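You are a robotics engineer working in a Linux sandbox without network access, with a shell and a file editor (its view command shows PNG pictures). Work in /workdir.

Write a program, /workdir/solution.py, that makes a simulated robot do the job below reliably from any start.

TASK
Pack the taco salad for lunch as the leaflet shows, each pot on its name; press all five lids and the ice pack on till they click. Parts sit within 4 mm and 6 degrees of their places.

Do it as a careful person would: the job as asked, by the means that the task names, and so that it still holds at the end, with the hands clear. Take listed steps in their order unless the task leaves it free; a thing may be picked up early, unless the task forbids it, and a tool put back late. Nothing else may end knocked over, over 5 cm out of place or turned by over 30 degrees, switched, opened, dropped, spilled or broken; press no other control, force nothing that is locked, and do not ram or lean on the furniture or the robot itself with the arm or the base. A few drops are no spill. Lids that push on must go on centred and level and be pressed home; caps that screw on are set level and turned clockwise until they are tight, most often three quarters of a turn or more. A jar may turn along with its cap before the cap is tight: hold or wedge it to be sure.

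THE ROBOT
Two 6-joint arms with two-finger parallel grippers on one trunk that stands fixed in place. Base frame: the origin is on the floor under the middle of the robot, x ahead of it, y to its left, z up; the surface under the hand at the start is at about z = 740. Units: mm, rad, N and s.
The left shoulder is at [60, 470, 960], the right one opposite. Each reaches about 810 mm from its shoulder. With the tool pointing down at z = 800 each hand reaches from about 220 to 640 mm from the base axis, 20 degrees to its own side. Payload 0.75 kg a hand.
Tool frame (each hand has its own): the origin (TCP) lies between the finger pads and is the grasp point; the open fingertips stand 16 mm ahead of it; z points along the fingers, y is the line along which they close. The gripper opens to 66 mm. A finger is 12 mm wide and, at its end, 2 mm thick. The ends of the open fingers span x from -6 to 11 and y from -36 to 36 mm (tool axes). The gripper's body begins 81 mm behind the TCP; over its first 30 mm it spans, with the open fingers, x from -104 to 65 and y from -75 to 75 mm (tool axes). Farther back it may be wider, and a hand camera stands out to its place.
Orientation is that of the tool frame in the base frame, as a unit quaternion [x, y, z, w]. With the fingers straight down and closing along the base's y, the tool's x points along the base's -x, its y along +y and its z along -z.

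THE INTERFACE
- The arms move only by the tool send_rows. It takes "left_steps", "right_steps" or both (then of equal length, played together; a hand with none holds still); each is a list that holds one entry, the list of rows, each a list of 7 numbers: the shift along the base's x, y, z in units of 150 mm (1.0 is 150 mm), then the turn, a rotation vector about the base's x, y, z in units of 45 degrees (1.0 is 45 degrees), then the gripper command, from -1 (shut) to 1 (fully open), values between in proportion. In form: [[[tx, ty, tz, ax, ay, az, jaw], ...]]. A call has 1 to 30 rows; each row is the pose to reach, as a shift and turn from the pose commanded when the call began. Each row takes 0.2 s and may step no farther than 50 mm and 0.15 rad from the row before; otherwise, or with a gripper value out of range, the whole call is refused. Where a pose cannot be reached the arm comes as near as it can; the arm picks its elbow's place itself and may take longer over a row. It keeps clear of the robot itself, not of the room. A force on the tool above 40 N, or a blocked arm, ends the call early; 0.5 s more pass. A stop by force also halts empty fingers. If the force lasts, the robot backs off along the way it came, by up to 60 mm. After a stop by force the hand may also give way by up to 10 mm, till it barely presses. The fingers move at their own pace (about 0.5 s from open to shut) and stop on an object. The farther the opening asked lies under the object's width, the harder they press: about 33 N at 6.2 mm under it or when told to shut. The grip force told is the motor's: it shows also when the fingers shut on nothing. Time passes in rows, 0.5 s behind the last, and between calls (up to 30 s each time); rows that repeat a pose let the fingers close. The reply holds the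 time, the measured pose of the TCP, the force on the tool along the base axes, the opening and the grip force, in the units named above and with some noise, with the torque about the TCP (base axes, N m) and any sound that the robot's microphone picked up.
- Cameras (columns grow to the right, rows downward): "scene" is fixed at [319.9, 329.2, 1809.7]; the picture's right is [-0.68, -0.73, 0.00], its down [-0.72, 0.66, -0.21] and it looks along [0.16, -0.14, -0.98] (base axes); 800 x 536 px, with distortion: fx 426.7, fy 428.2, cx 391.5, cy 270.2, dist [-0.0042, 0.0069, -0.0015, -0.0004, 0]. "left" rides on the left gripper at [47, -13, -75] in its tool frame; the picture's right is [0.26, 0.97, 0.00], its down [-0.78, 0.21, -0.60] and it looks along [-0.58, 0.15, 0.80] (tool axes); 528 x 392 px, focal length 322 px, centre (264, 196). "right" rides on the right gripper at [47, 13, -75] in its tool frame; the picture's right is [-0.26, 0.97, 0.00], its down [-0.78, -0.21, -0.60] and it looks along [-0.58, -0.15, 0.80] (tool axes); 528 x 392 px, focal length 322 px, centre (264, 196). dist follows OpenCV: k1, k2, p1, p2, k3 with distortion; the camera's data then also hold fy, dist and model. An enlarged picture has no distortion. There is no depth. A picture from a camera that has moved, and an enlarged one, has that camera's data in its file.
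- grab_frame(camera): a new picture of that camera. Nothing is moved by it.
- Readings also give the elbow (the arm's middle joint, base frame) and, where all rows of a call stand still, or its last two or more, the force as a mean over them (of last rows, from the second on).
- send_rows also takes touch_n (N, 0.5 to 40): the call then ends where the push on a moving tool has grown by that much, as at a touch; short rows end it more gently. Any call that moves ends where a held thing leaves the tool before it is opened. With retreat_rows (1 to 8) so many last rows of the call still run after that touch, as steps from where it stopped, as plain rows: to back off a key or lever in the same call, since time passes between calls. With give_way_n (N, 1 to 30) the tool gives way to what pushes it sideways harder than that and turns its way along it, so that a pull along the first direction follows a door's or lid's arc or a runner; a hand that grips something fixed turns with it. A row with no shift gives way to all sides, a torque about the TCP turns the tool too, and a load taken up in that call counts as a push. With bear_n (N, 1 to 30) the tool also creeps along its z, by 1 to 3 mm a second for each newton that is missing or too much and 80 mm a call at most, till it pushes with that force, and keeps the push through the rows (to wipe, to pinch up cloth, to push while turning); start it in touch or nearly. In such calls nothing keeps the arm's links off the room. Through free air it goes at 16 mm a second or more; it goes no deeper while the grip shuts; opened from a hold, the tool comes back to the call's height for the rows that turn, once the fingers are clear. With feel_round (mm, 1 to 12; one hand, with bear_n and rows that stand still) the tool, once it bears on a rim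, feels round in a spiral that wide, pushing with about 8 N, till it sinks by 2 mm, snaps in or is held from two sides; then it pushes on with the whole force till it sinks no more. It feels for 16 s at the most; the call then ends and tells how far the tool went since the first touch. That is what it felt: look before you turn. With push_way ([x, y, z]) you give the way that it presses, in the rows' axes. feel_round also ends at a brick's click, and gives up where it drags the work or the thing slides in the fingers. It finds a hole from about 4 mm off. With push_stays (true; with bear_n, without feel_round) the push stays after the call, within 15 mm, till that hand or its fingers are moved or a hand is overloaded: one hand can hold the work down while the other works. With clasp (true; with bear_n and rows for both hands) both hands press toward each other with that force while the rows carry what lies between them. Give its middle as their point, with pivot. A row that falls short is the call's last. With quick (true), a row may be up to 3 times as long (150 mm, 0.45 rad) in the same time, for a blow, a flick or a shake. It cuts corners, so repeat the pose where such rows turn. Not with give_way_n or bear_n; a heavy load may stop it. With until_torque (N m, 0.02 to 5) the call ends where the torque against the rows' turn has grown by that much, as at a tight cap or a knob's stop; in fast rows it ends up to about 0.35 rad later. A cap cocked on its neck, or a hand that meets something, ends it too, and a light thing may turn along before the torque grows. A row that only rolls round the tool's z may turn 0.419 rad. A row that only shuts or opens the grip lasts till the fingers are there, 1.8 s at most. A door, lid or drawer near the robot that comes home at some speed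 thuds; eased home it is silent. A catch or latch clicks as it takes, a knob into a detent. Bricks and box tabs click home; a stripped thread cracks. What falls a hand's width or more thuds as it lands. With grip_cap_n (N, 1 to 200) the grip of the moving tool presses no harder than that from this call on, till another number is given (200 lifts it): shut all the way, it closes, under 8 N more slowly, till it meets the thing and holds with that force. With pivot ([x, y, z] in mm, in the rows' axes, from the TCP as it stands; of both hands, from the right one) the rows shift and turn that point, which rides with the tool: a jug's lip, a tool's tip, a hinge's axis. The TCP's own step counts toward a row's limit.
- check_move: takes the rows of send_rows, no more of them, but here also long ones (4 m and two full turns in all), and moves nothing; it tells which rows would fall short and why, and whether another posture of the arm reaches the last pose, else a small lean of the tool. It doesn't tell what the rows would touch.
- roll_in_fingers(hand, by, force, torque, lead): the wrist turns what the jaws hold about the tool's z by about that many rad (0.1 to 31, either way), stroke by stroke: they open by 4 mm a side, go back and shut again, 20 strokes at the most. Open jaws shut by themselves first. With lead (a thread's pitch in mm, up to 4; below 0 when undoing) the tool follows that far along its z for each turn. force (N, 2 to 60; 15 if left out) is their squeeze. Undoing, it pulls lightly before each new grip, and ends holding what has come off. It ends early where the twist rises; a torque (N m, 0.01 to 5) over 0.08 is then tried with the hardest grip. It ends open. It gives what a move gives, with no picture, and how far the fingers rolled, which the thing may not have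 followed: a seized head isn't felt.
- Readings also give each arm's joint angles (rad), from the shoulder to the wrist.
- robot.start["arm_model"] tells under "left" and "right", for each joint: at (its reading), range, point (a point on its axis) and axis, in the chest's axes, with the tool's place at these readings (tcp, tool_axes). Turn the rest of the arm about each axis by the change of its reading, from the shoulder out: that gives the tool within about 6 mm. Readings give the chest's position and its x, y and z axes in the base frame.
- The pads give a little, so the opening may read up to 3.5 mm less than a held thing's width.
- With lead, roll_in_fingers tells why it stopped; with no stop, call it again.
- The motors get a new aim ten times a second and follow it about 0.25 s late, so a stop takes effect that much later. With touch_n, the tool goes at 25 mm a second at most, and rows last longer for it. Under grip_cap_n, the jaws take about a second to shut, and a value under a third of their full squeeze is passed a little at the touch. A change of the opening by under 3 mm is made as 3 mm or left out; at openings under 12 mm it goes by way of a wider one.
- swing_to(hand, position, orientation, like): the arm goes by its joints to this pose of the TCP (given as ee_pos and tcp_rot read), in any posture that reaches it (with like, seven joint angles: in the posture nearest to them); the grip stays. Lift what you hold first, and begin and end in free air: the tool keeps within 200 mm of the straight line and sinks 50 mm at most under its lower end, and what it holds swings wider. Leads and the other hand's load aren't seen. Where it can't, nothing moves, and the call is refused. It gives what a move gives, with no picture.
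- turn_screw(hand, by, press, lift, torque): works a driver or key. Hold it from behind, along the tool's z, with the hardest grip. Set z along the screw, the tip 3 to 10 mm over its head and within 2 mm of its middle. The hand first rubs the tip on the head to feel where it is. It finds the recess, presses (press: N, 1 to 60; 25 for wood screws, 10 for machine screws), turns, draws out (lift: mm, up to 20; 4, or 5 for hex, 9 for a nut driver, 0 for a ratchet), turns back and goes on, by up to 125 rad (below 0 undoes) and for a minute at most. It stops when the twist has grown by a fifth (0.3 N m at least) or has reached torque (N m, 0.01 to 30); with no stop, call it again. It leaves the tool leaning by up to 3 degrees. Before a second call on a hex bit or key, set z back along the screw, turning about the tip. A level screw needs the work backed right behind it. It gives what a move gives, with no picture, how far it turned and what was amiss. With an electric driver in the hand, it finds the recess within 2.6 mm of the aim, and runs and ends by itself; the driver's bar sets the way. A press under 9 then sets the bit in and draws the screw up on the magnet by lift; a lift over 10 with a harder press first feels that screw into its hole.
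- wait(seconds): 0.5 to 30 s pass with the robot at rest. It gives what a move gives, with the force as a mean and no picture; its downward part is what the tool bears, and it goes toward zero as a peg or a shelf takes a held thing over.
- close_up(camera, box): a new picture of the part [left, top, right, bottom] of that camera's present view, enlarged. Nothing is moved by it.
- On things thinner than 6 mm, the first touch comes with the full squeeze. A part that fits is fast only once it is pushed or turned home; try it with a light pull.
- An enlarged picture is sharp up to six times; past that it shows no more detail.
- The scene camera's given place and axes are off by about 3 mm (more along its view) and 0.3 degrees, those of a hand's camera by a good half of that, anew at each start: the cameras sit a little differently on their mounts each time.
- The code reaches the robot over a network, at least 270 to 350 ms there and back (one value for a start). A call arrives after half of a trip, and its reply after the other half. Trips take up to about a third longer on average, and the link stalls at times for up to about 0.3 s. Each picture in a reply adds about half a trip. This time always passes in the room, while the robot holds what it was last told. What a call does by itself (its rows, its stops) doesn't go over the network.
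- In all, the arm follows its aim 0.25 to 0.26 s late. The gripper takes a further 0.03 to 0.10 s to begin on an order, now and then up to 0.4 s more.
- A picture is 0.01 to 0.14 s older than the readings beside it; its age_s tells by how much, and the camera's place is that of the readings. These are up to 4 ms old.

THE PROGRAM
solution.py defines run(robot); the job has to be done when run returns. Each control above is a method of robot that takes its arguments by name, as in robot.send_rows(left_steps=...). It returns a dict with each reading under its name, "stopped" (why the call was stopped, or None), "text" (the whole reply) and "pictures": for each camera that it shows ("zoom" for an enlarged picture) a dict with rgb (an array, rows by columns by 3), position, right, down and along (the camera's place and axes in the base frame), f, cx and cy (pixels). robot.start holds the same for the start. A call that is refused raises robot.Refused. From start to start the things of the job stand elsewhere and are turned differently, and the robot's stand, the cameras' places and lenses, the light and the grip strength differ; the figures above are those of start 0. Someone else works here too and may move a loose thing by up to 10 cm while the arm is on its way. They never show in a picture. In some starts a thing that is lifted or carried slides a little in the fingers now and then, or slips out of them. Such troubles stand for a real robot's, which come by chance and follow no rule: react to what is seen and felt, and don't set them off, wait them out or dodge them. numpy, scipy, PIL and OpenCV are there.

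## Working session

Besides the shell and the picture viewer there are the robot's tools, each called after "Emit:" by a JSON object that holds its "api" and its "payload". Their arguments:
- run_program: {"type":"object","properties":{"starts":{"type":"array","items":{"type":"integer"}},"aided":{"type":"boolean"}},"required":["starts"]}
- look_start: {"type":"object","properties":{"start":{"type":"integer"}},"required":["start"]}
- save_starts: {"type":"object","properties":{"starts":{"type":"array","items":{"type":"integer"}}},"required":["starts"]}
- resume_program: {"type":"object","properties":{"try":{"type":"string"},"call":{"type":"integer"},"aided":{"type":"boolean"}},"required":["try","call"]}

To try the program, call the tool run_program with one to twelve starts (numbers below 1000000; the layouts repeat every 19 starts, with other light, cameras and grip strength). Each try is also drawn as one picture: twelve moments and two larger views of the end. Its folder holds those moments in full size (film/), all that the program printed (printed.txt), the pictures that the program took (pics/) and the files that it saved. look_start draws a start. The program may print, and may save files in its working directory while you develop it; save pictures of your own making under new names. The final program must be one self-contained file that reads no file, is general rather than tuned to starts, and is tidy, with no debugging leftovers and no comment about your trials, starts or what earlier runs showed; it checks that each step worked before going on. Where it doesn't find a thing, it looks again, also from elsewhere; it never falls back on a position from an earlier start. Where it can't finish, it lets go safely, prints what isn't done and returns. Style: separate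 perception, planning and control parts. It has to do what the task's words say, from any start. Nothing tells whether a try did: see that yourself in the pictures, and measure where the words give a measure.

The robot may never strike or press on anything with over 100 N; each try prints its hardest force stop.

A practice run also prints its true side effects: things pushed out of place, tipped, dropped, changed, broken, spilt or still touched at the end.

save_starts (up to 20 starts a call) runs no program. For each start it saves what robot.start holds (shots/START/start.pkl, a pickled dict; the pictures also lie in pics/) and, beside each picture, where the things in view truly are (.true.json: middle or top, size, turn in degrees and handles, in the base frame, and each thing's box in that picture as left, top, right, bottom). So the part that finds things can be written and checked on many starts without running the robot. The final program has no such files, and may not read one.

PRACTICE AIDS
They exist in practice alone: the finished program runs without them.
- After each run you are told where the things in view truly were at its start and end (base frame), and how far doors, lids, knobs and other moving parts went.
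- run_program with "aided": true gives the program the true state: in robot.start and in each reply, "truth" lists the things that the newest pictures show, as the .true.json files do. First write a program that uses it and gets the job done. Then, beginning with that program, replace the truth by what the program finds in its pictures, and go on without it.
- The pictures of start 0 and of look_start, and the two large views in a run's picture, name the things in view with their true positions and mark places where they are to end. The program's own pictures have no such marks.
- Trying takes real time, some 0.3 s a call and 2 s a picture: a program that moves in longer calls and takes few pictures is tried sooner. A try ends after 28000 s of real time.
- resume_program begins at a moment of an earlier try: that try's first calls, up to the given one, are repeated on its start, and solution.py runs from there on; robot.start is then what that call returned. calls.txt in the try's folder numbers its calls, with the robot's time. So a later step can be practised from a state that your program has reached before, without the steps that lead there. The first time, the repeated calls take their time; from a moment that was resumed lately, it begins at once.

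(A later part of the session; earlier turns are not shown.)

Emit:
{"api": "run_program", "payload": {"starts": [57,58,60,62,65,66,67,69,71,73,74,79]}}

```text
start 57: the program ran to its end; ended at 1646 s after 805 calls; force stops 0; side effects: none; picture: runs/021_start57/film.png
truly, at the start (base frame, mm): salad tub middle [625.0, 158.0, 785.0], turned -9.0 degrees; pot holder middle [652.0, 387.0, 759.0], turned -95.0 degrees; mince pot middle [426.0, 345.0, 768.0], turned -172.0 degrees; bean pot middle [396.0, 440.0, 768.0], turned -86.0 degrees; tomato pot middle [476.0, 446.0, 768.0], turned -86.0 degrees; cheese pot middle [496.0, 349.0, 768.0], turned 138.0 degrees; travel fork middle [435.0, 29.0, 751.0], turned 97.0 degrees; pot lid middle [508.0, -22.0, 753.0], turned -90.0 degrees; pot lid middle [380.0, -92.0, 753.0], turned 144.0 degrees; pot lid middle [508.0, -166.0, 753.0], turned -90.0 degrees; pot lid middle [508.0, -238.0, 753.0], turned -90.0 degrees; tub lid middle [663.0, -68.0, 751.0], turned -83.0 degrees; ice pack middle [395.0, -249.0, 758.0], turned -25.0 degrees; prep board middle [463.0, -130.0, 743.0], turned -90.0 degrees; prep board middle [440.0, 393.0, 743.0], turned -86.0 degrees
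truly, at the end (base frame, mm): salad tub middle [540.0, 191.0, 785.0], turned 3.0 degrees; pot holder middle [541.0, 193.0, 793.0], turned 3.0 degrees; mince pot middle [485.0, 232.0, 798.0], turned 144.0 degrees; tub lid middle [540.0, 191.0, 833.0], turned 3.0 degrees; ice pack middle [540.0, 191.0, 845.0], turned -178.0 degrees; prep board middle [440.0, 393.0, 743.0], turned -86.0 degrees
Trouble: the left arm stopped: stopped in row 4 (left hand): the held thing left the tool; the commanded pose is now the measured 
The mince pot has slipped out of the fingers.
Trouble: the left arm stopped: stopped in row 4 (left hand): the held thing left the tool; the commanded pose is now the measured 
The beans pot has slipped out of the fingers.
The lunch is packed.
END calls 805 sim 1645.8 real 1587 cpu 81 troubles 2

start 58: the program ran to its end; ended at 1755 s after 823 calls; force stops 0; side effects: none; picture: runs/021_start58/film.png
truly, at the start (base frame, mm): salad tub middle [641.0, 150.0, 785.0], turned 13.0 degrees; pot holder middle [664.0, 370.0, 759.0], turned -98.0 degrees; mince pot middle [420.0, 350.0, 768.0], turned -90.0 degrees; bean pot middle [402.0, 428.0, 768.0], turned 76.0 degrees; tomato pot middle [498.0, 420.0, 768.0], turned -111.0 degrees; cheese pot middle [499.0, 313.0, 768.0], turned -177.0 degrees; travel fork middle [444.0, -59.0, 752.0], turned 90.0 degrees; pot lid middle [505.0, -21.0, 753.0], turned -89.0 degrees; pot lid middle [506.0, -93.0, 753.0], turned -89.0 degrees; pot lid middle [507.0, -165.0, 753.0], turned -89.0 degrees; pot lid middle [508.0, -237.0, 753.0], turned -89.0 degrees; tub lid middle [675.0, -105.0, 751.0], turned -87.0 degrees; ice pack middle [405.0, -193.0, 758.0], turned 146.0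 degrees; prep board middle [461.0, -130.0, 743.0], turned -89.0 degrees; prep board middle [460.0, 400.0, 743.0], turned -90.0 degrees
truly, at the end (base frame, mm): salad tub middle [532.0, 188.0, 785.0], turned 0.0 degrees; pot holder middle [533.0, 188.0, 793.0], turned 180.0 degrees; mince pot middle [588.0, 146.0, 798.0], turned -103.0 degrees; bean pot middle [477.0, 147.0, 798.0], turned -32.0 degrees; travel fork middle [531.0, 188.0, 809.0], turned 179.0 degrees; pot lid middle [588.0, 229.0, 816.0], turned -1.0 degrees; pot lid middle [478.0, 231.0, 816.0], turned -64.0 degrees; pot lid middle [588.0, 146.0, 816.0], turned -45.0 degrees; pot lid middle [477.0, 147.0, 816.0], turned -66.0 degrees; tub lid middle [532.0, 188.0, 833.0], turned 0.0 degrees; ice pack middle [532.0, 188.0, 845.0], turned 0.0 degrees; prep board middle [460.0, 400.0, 743.0], turned -90.0 degrees
Trouble: the cheese pot is not seen where it should be
The lunch is packed.
END calls 823 sim 1754.7 real 1708 cpu 80 troubles 1

start 60: the program ran to its end; ended at 1003 s after 522 calls; force stops 0; side effects: none; picture: runs/021_start60/film.png
truly, at the start (base frame, mm): salad tub middle [568.0, 89.0, 785.0], turned -172.0 degrees; pot holder middle [650.0, 345.0, 759.0], turned -90.0 degrees; mince pot middle [376.0, 285.0, 767.0], turned 84.0 degrees; bean pot middle [394.0, 380.0, 768.0], turned -48.0 degrees; tomato pot middle [507.0, 401.0, 768.0], turned -92.0 degrees; cheese pot middle [526.0, 325.0, 768.0], turned -117.0 degrees; travel fork middle [412.0, -119.0, 752.0], turned -87.0 degrees; pot lid middle [474.0, -67.0, 753.0], turned -77.0 degrees; pot lid middle [499.0, -144.0, 753.0], turned -87.0 degrees; pot lid middle [503.0, -216.0,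 753.0], turned -87.0 degrees; pot lid middle [507.0, -288.0, 753.0], turned -87.0 degrees; tub lid middle [706.0, -169.0, 751.0], turned 7.0 degrees; ice pack middle [420.0, -265.0, 758.0], turned -87.0 degrees; prep board middle [456.0, -183.0, 743.0], turned -87.0 degrees; prep board middle [465.0, 353.0, 743.0], turned -92.0 degrees
truly, at the end (base frame, mm): salad tub middle [523.0, 140.0, 785.0], turned -173.0 degrees; pot holder middle [524.0, 140.0, 793.0], turned -173.0 degrees; mince pot middle [364.0, 281.0, 763.0], turned 53.0 degrees; bean pot middle [399.0, 379.0, 768.0], turned -47.0 degrees; tomato pot middle [511.0, 403.0, 768.0], turned -91.0 degrees; cheese pot middle [532.0, 328.0, 768.0], turned -116.0 degrees; travel fork middle [412.0, -119.0, 752.0], turned -87.0 degrees; pot lid middle [474.0, -67.0, 753.0], turned -77.0 degrees; pot lid middle [499.0, -144.0, 753.0], turned -87.0 degrees; pot lid middle [503.0, -216.0, 753.0], turned -87.0 degrees; pot lid middle [507.0, -288.0, 753.0], turned -87.0 degrees; tub lid middle [706.0, -169.0, 751.0], turned 7.0 degrees; ice pack middle [420.0, -265.0, 758.0], turned -87.0 degrees; prep board middle [470.0, 353.0, 743.0], turned -90.0 degrees
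Trouble: the fingers missed the mince pot
Trouble: the mince pot is not seen where it should be
Trouble: the mince pot is not seen where it should be
Trouble: the mince pot is not seen where it should be
...
Trouble: the mince pot is not seen where it should be
Trouble: the mince pot is not seen where it should be
Not packed: tub lid, pot lid, pot lid, pot lid, pot lid, ice pack, fork, mince pot, beans pot, tomato pot, cheese pot
END calls 522 sim 1002.8 real 973 cpu 116 troubles 7

start 62: the program ran to its end; ended at 1319 s after 649 calls; force stops 0; side effects: none; picture: runs/021_start62/film.png
truly, at the start (base frame, mm): salad tub middle [544.0, 46.0, 785.0], turned -93.0 degrees; pot holder middle [624.0, 306.0, 759.0], turned -90.0 degrees; mince pot middle [362.0, 212.0, 768.0], turned 155.0 degrees; bean pot middle [359.0, 314.0, 768.0], turned -83.0 degrees; tomato pot middle [436.0, 331.0, 768.0], turned -55.0 degrees; cheese pot middle [441.0, 203.0, 768.0], turned 128.0 degrees; travel fork middle [373.0, -164.0, 752.0], turned -90.0 degrees; pot lid middle [458.0, -122.0, 753.0], turned -90.0 degrees; pot lid middle [458.0, -194.0, 753.0], turned -90.0 degrees; pot lid middle [458.0, -266.0, 753.0], turned -90.0 degrees; pot lid middle [481.0, -344.0, 753.0], turned -38.0 degrees; tub lid middle [615.0, -195.0, 751.0], turned -90.0 degrees; ice pack middle [350.0, -299.0, 758.0], turned 11.0 degrees; prep board middle [413.0, -230.0, 743.0], turned -90.0 degrees; prep board middle [424.0, 298.0, 743.0], turned -83.0 degrees
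truly, at the end (base frame, mm): salad tub middle [381.0, 32.0, 785.0], turned -92.0 degrees; pot holder middle [382.0, 31.0, 793.0], turned -92.0 degrees; mince pot middle [425.0, 84.0, 798.0], turned -123.0 degrees; bean pot middle [421.0, -25.0, 798.0], turned -73.0 degrees; tomato pot middle [343.0, 87.0, 798.0], turned -9.0 degrees; cheese pot middle [337.0, -22.0, 798.0], turned 24.0 degrees; travel fork middle [382.0, 32.0, 809.0], turned -92.0 degrees; pot lid middle [343.0, 87.0, 816.0], turned -118.0 degrees; pot lid middle [425.0, 84.0, 816.0], turned -108.0 degrees; pot lid middle [337.0, -22.0, 816.0], turned 9.0 degrees; pot lid middle [421.0, -25.0, 816.0], turned -98.0 degrees; tub lid middle [381.0, 32.0, 833.0], turned -92.0 degrees; ice pack middle [380.0, 32.0, 845.0], turned 88.0 degrees; prep board middle [424.0, 298.0, 743.0], turned -83.0 degrees; prep board middle [413.0, -230.0, 743.0], turned -90.0 degrees
Trouble: the tub is not seen where it should be
The lunch is packed.
END calls 649 sim 1318.9 real 1341 cpu 75 troubles 1

start 65: the program ran to its end; ended at 982 s after 515 calls; force stops 0; side effects: none; picture: runs/021_start65/film.png
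truly, at the start (base frame, mm): salad tub middle [574.0, 69.0, 785.0], turned 173.0 degrees; pot holder middle [606.0, 300.0, 759.0], turned -90.0 degrees; mince pot middle [370.0, 250.0, 768.0], turned -90.0 degrees; bean pot middle [381.0, 313.0, 768.0], turned -80.0 degrees; tomato pot middle [458.0, 312.0, 768.0], turned -141.0 degrees; cheese pot middle [478.0, 200.0, 768.0], turned -2.0 degrees; travel fork middle [368.0, -116.0, 752.0], turned 94.0 degrees; pot lid middle [446.0, -110.0, 753.0], turned -88.0 degrees; pot lid middle [449.0, -182.0, 753.0], turned -88.0 degrees; pot lid middle [452.0, -254.0, 753.0], turned -88.0 degrees; pot lid middle [455.0, -326.0, 753.0], turned -88.0 degrees; tub lid middle [619.0, -164.0, 751.0], turned -92.0 degrees; ice pack middle [369.0, -301.0, 758.0], turned -88.0 degrees; prep board middle [405.0, -220.0, 743.0], turned -88.0 degrees; prep board middle [410.0, 300.0, 743.0], turned -90.0 degrees
truly, at the end (base frame, mm): salad tub middle [574.0, 69.0, 785.0], turned 173.0 degrees; pot holder middle [606.0, 300.0, 759.0], turned -90.0 degrees; mince pot middle [370.0, 250.0, 768.0], turned -90.0 degrees; bean pot middle [381.0, 313.0, 768.0], turned -80.0 degrees; tomato pot middle [458.0, 312.0, 768.0], turned -141.0 degrees; cheese pot middle [478.0, 200.0, 768.0], turned -2.0 degrees; pot lid middle [446.0, -110.0, 753.0], turned -88.0 degrees; pot lid middle [449.0, -182.0, 753.0], turned -88.0 degrees; pot lid middle [452.0, -254.0, 753.0], turned -88.0 degrees; pot lid middle [455.0, -326.0, 753.0], turned -88.0 degrees; tub lid middle [619.0, -164.0, 751.0], turned -92.0 degrees; ice pack middle [369.0, -301.0, 758.0], turned -88.0 degrees; prep board middle [410.0, 300.0, 743.0], turned -90.0 degrees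; prep board middle [405.0, -220.0, 743.0], turned -88.0 degrees
Trouble: not found: tub, mince pot
Trouble: not found: tub
Trouble: not found: tub
Trouble: not found: tub
...
Trouble: not found: tub
Trouble: not found: tub
Not packed: tub lid, holder, pot lid, pot lid, pot lid, pot lid, ice pack, fork, mince pot, beans pot, tomato pot, cheese pot
END calls 515 sim 982.0 real 1072 cpu 211 troubles 7

start 66: the program ran to its end; ended at 1366 s after 650 calls; force stops 0; side effects: none; picture: runs/021_start66/film.png
truly, at the start (base frame, mm): salad tub middle [538.0, 193.0, 785.0], turned 172.0 degrees; pot holder middle [570.0, 410.0, 759.0], turned -99.0 degrees; mince pot middle [302.0, 424.0, 768.0], turned -129.0 degrees; bean pot middle [320.0, 500.0, 768.0], turned -90.0 degrees; tomato pot middle [408.0, 498.0, 768.0], turned 86.0 degrees; cheese pot middle [390.0, 367.0, 768.0], turned 85.0 degrees; travel fork middle [281.0, 8.0, 752.0], turned 65.0 degrees; pot lid middle [401.0, 42.0, 753.0], turned -90.0 degrees; pot lid middle [401.0, -30.0, 753.0], turned -90.0 degrees; pot lid middle [401.0, -102.0, 753.0], turned -90.0 degrees; pot lid middle [401.0, -174.0, 753.0], turned -90.0 degrees; tub lid middle [560.0, -153.0, 751.0], turned -80.0 degrees; ice pack middle [316.0, -146.0, 758.0], turned -90.0 degrees; prep board middle [356.0, -66.0, 743.0], turned -90.0 degrees; prep board middle [360.0, 450.0, 743.0], turned -90.0 degrees; lunch leaflet middle [775.0, 200.0, 873.0], turned -90.0 degrees
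truly, at the end (base frame, mm): salad tub middle [355.0, 186.0, 785.0], turned -176.0 degrees; travel fork middle [356.0, 187.0, 809.0], turned -176.0 degrees; pot lid middle [407.0, 232.0, 816.0], turned -85.0 degrees; pot lid middle [298.0, 225.0, 816.0], turned -160.0 degrees; pot lid middle [414.0, 149.0, 816.0], turned -87.0 degrees; pot lid middle [304.0, 140.0, 816.0], turned -50.0 degrees; tub lid middle [355.0, 186.0, 833.0], turned 4.0 degrees; ice pack middle [355.0, 186.0, 845.0], turned 4.0 degrees; prep board middle [360.0, 450.0, 743.0], turned -90.0 degrees
Trouble: the tub is not seen where it should be
The lunch is packed.
END calls 650 sim 1366.2 real 1381 cpu 74 troubles 1

start 67: the program ran to its end; ended at 1356 s after 635 calls; force stops 0; side effects: none; picture: runs/021_start67/film.png
truly, at the start (base frame, mm): salad tub middle [543.0, 34.0, 785.0], turned -4.0 degrees; pot holder middle [558.0, 294.0, 759.0], turned -96.0 degrees; mince pot middle [313.0, 241.0, 768.0], turned -95.0 degrees; bean pot middle [322.0, 340.0, 768.0], turned -95.0 degrees; tomato pot middle [394.0, 326.0, 768.0], turned -141.0 degrees; cheese pot middle [410.0, 249.0, 768.0], turned 90.0 degrees; travel fork middle [299.0, -121.0, 752.0], turned 97.0 degrees; pot lid middle [415.0, -117.0, 753.0], turned -90.0 degrees; pot lid middle [415.0, -189.0, 753.0], turned -90.0 degrees; pot lid middle [415.0, -261.0, 753.0], turned -90.0 degrees; pot lid middle [415.0, -333.0, 753.0], turned -90.0 degrees; tub lid middle [565.0, -180.0, 751.0], turned -94.0 degrees; ice pack middle [330.0, -305.0, 758.0], turned -90.0 degrees; prep board middle [370.0, -225.0, 743.0], turned -90.0 degrees; prep board middle [357.0, 287.0, 743.0], turned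 -95.0 degrees
truly, at the end (base frame, mm): salad tub middle [352.0, 39.0, 785.0], turned -4.0 degrees; pot holder middle [353.0, 38.0, 793.0], turned -4.0 degrees; mince pot middle [300.0, 84.0, 798.0], turned -177.0 degrees; bean pot middle [410.0, 75.0, 798.0], turned -21.0 degrees; tomato pot middle [296.0, 1.0, 798.0], turned 127.0 degrees; cheese pot middle [404.0, -8.0, 798.0], turned 55.0 degrees; travel fork middle [351.0, 39.0, 809.0], turned -5.0 degrees; pot lid middle [300.0, 84.0, 816.0], turned -90.0 degrees; pot lid middle [410.0, 75.0, 816.0], turned -120.0 degrees; pot lid middle [296.0, 1.0, 816.0], turned -64.0 degrees; tub lid middle [352.0, 39.0, 833.0], turned 176.0 degrees; ice pack middle [352.0, 40.0, 845.0], turned 176.0 degrees; prep board middle [357.0, 287.0, 743.0], turned -95.0 degrees; prep board middle [370.0, -225.0, 743.0], turned -90.0 degrees
Trouble: the tomato pot is not seen where it should be
The lunch is packed.
END calls 635 sim 1355.8 real 1398 cpu 70 troubles 1

start 69: the program ran to its end; ended at 1564 s after 718 calls; force stops 0; side effects: none; picture: runs/021_start69/film.png
truly, at the start (base frame, mm): salad tub middle [577.0, 45.0, 785.0], turned -14.0 degrees; pot holder middle [614.0, 266.0, 759.0], turned -85.0 degrees; mince pot middle [341.0, 268.0, 768.0], turned 47.0 degrees; bean pot middle [370.0, 350.0, 768.0], turned -90.0 degrees; tomato pot middle [484.0, 352.0, 768.0], turned 3.0 degrees; cheese pot middle [454.0, 213.0, 768.0], turned 160.0 degrees; travel fork middle [342.0, -92.0, 752.0], turned 80.0 degrees; pot lid middle [458.0, -122.0, 753.0], turned -90.0 degrees; pot lid middle [458.0, -194.0, 753.0], turned -90.0 degrees; pot lid middle [458.0, -266.0, 753.0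], turned -90.0 degrees; pot lid middle [481.0, -344.0, 753.0], turned -48.0 degrees; tub lid middle [632.0, -301.0, 751.0], turned 82.0 degrees; ice pack middle [372.0, -348.0, 758.0], turned -73.0 degrees; prep board middle [413.0, -230.0, 743.0], turned -90.0 degrees; prep board middle [410.0, 300.0, 743.0], turned -90.0 degrees
truly, at the end (base frame, mm): salad tub middle [476.0, 28.0, 785.0], turned 9.0 degrees; pot holder middle [477.0, 27.0, 793.0], turned -171.0 degrees; mince pot middle [539.0, -5.0, 798.0], turned -2.0 degrees; bean pot middle [430.0, -23.0, 798.0], turned 139.0 degrees; tomato pot middle [526.0, 78.0, 798.0], turned -33.0 degrees; cheese pot middle [417.0, 60.0, 798.0], turned 82.0 degrees; travel fork middle [477.0, 27.0, 809.0], turned -172.0 degrees; pot lid middle [526.0, 78.0, 816.0], turned -175.0 degrees; pot lid middle [417.0, 60.0, 816.0], turned -69.0 degrees; pot lid middle [539.0, -5.0, 816.0], turned -65.0 degrees; pot lid middle [430.0, -23.0, 816.0], turned 69.0 degrees; tub lid middle [476.0, 28.0, 833.0], turned 9.0 degrees; ice pack middle [476.0, 28.0, 845.0], turned -171.0 degrees; prep board middle [410.0, 300.0, 743.0], turned -90.0 degrees; prep board middle [412.0, -228.0, 743.0], turned -90.0 degrees
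The lunch is packed.
END calls 718 sim 1563.6 real 1598 cpu 86 troubles 0

start 71: the program ran to its end; ended at 1327 s after 646 calls; force stops 0; side effects: none; picture: runs/021_start71/film.png
truly, at the start (base frame, mm): salad tub middle [529.0, 55.0, 785.0], turned 24.0 degrees; pot holder middle [600.0, 295.0, 759.0], turned -90.0 degrees; mince pot middle [344.0, 228.0, 768.0], turned -44.0 degrees; bean pot middle [350.0, 331.0, 768.0], turned -130.0 degrees; tomato pot middle [453.0, 355.0, 768.0], turned -87.0 degrees; cheese pot middle [429.0, 270.0, 768.0], turned 15.0 degrees; travel fork middle [373.0, -164.0, 752.0], turned -90.0 degrees; pot lid middle [458.0, -122.0, 753.0], turned -90.0 degrees; pot lid middle [458.0, -194.0, 753.0], turned -90.0 degrees; pot lid middle [458.0, -266.0, 753.0], turned -90.0 degrees; pot lid middle [458.0, -338.0, 753.0], turned -90.0 degrees; tub lid middle [643.0, -307.0, 751.0], turned -58.0 degrees; ice pack middle [326.0, -309.0, 758.0], turned -105.0 degrees; prep board middle [413.0, -230.0, 743.0], turned -90.0 degrees; prep board middle [415.0, 303.0, 743.0], turned -87.0 degrees
truly, at the end (base frame, mm): salad tub middle [387.0, 16.0, 785.0], turned 0.0 degrees; pot holder middle [389.0, 15.0, 793.0], turned 0.0 degrees; mince pot middle [334.0, 59.0, 798.0], turned -124.0 degrees; bean pot middle [443.0, 57.0, 798.0], turned -38.0 degrees; tomato pot middle [334.0, -26.0, 798.0], turned -153.0 degrees; cheese pot middle [444.0, -26.0, 798.0], turned 4.0 degrees; travel fork middle [388.0, 16.0, 809.0], turned 0.0 degrees; pot lid middle [443.0, 57.0, 816.0], turned -82.0 degrees; pot lid middle [334.0, 59.0, 816.0], turned -7.0 degrees; pot lid middle [444.0, -26.0, 816.0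], turned -61.0 degrees; tub lid middle [387.0, 16.0, 833.0], turned 0.0 degrees; ice pack middle [387.0, 16.0, 845.0], turned 180.0 degrees; prep board middle [415.0, 303.0, 743.0], turned -87.0 degrees; prep board middle [413.0, -230.0, 743.0], turned -90.0 degrees
Trouble: the left arm stopped: stopped in row 4 (left hand): the held thing left the tool; the commanded pose is now the measured 
The tomato pot has slipped out of the fingers.
The lunch is packed.
END calls 646 sim 1326.8 real 1355 cpu 69 troubles 1

start 73: the program ran to its end; ended at 1370 s after 641 calls; force stops 0; side effects: none; picture: runs/021_start73/film.png
truly, at the start (base frame, mm): salad tub middle [470.0, 52.0, 785.0], turned -89.0 degrees; pot holder middle [554.0, 284.0, 759.0], turned -88.0 degrees; mince pot middle [273.0, 201.0, 766.0], turned 22.0 degrees; bean pot middle [281.0, 337.0, 768.0], turned -16.0 degrees; tomato pot middle [354.0, 331.0, 768.0], turned -69.0 degrees; cheese pot middle [421.0, 216.0, 768.0], turned -130.0 degrees; travel fork middle [312.0, -163.0, 752.0], turned -86.0 degrees; pot lid middle [395.0, -116.0, 753.0], turned -87.0 degrees; pot lid middle [399.0, -188.0, 753.0], turned -87.0 degrees; pot lid middle [403.0, -260.0, 753.0], turned -87.0 degrees; pot lid middle [416.0, -335.0, 753.0], turned -66.0 degrees; tub lid middle [562.0, -204.0, 751.0], turned -93.0 degrees; ice pack middle [321.0, -309.0, 758.0], turned -87.0 degrees; prep board middle [356.0, -227.0, 743.0], turned -87.0 degrees; prep board middle [360.0, 300.0, 743.0], turned -90.0 degrees
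truly, at the end (base frame, mm): salad tub middle [327.0, 37.0, 785.0], turned -87.0 degrees; pot holder middle [328.0, 36.0, 793.0], turned -87.0 degrees; mince pot middle [367.0, 92.0, 798.0], turned -175.0 degrees; bean pot middle [372.0, -18.0, 798.0], turned -51.0 degrees; tomato pot middle [284.0, 88.0, 798.0], turned -9.0 degrees; cheese pot middle [288.0, -21.0, 798.0], turned 125.0 degrees; travel fork middle [328.0, 35.0, 809.0], turned -88.0 degrees; pot lid middle [367.0, 92.0, 816.0], turned -97.0 degrees; pot lid middle [284.0, 88.0, 816.0], turned -97.0 degrees; pot lid middle [372.0, -18.0, 816.0], turned -144.0 degrees; pot lid middle [288.0, -21.0, 816.0], turned 58.0 degrees; tub lid middle [327.0, 37.0, 833.0], turned -87.0 degrees; ice pack middle [327.0, 37.0, 845.0], turned -87.0 degrees; prep board middle [360.0, 300.0, 743.0], turned -90.0 degrees; prep board middle [356.0, -227.0, 743.0], turned -87.0 degrees
Trouble: the left arm stopped: stopped in row 5 (left hand): the held thing left the tool; the commanded pose is now the measured 
The mince pot has slipped out of the fingers.
The lunch is packed.
END calls 641 sim 1369.9 real 1366 cpu 78 troubles 1

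start 74: the program ran to its end; ended at 1232 s after 623 calls; force stops 0; side effects: none; picture: runs/021_start74/film.png
truly, at the start (base frame, mm): salad tub middle [571.0, 59.0, 785.0], turned 156.0 degrees; pot holder middle [623.0, 298.0, 759.0], turned -96.0 degrees; mince pot middle [349.0, 216.0, 768.0], turned 13.0 degrees; bean pot middle [329.0, 329.0, 768.0], turned -49.0 degrees; tomato pot middle [432.0, 353.0, 768.0], turned -92.0 degrees; cheese pot middle [429.0, 253.0, 768.0], turned -92.0 degrees; travel fork middle [348.0, -151.0, 752.0], turned -114.0 degrees; pot lid middle [458.0, -122.0, 753.0], turned -90.0 degrees; pot lid middle [458.0, -194.0, 753.0], turned -90.0 degrees; pot lid middle [458.0, -266.0, 753.0], turned -90.0 degrees; pot lid middle [458.0, -338.0, 753.0], turned -90.0 degrees; tub lid middle [635.0, -283.0, 751.0], turned -172.0 degrees; ice pack middle [339.0, -294.0, 758.0], turned 70.0 degrees; prep board middle [413.0, -230.0, 743.0], turned -90.0 degrees; prep board middle [390.0, 304.0, 743.0], turned -92.0 degrees
truly, at the end (base frame, mm): salad tub middle [403.0, 13.0, 785.0], turned -180.0 degrees; pot holder middle [403.0, 12.0, 793.0], turned 0.0 degrees; mince pot middle [348.0, 54.0, 798.0], turned -56.0 degrees; bean pot middle [457.0, 53.0, 798.0], turned 35.0 degrees; tomato pot middle [348.0, -31.0, 798.0], turned 165.0 degrees; cheese pot middle [565.0, 279.0, 761.0], turned -61.0 degrees; travel fork middle [348.0, -151.0, 752.0], turned -114.0 degrees; pot lid middle [458.0, -122.0, 753.0], turned -90.0 degrees; pot lid middle [458.0, -194.0, 753.0], turned -90.0 degrees; pot lid middle [458.0, -266.0, 753.0], turned -90.0 degrees; pot lid middle [458.0, -338.0, 753.0],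 turned -90.0 degrees; tub lid middle [635.0, -283.0, 751.0], turned -172.0 degrees; ice pack middle [339.0, -294.0, 758.0], turned 70.0 degrees; prep board middle [390.0, 304.0, 743.0], turned -92.0 degrees; prep board middle [413.0, -230.0, 743.0], turned -90.0 degrees
Trouble: the beans pot is not seen where it should be
Trouble: the left arm stopped: stopped in row 7 (left hand): the held thing left the tool; the commanded pose is now the measured 
The cheese pot has slipped out of the fingers.
Trouble: not found: cheese pot
...
Trouble: not found: cheese pot
Trouble: not found: cheese pot
Not packed: tub lid, pot lid, pot lid, pot lid, pot lid, ice pack, fork, cheese pot
END calls 623 sim 1231.7 real 1221 cpu 123 troubles 7

start 79: the program ran to its end; ended at 1906 s after 875 calls; force stops 0; side effects: none; picture: runs/021_start79/film.png
truly, at the start (base frame, mm): salad tub middle [568.0, 89.0, 785.0], turned -172.0 degrees; pot holder middle [650.0, 345.0, 759.0], turned -90.0 degrees; mince pot middle [376.0, 285.0, 767.0], turned 84.0 degrees; bean pot middle [394.0, 380.0, 768.0], turned -48.0 degrees; tomato pot middle [507.0, 401.0, 768.0], turned -92.0 degrees; cheese pot middle [526.0, 325.0, 768.0], turned -117.0 degrees; travel fork middle [412.0, -119.0, 752.0], turned -87.0 degrees; pot lid middle [474.0, -67.0, 753.0], turned -77.0 degrees; pot lid middle [499.0, -144.0, 753.0], turned -87.0 degrees; pot lid middle [503.0, -216.0, 753.0], turned -87.0 degrees; pot lid middle [507.0, -288.0, 753.0], turned -87.0 degrees; tub lid middle [706.0, -169.0, 751.0], turned 7.0 degrees; ice pack middle [420.0, -265.0, 758.0], turned -87.0 degrees; prep board middle [465.0, 353.0, 743.0], turned -92.0 degrees; prep board middle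 [456.0, -183.0, 743.0], turned -87.0 degrees
truly, at the end (base frame, mm): salad tub middle [514.0, 126.0, 785.0], turned -161.0 degrees; travel fork middle [514.0, 125.0, 809.0], turned -162.0 degrees; pot lid middle [448.0, 147.0, 816.0], turned -112.0 degrees; pot lid middle [580.0, 102.0, 816.0], turned -54.0 degrees; pot lid middle [476.0, 68.0, 816.0], turned -95.0 degrees; tub lid middle [514.0, 126.0, 833.0], turned 19.0 degrees; ice pack middle [514.0, 126.0, 845.0], turned 19.0 degrees; prep board middle [465.0, 353.0, 743.0], turned -92.0 degrees
The lunch is packed.
END calls 875 sim 1906.2 real 1821 cpu 87 troubles 0
```

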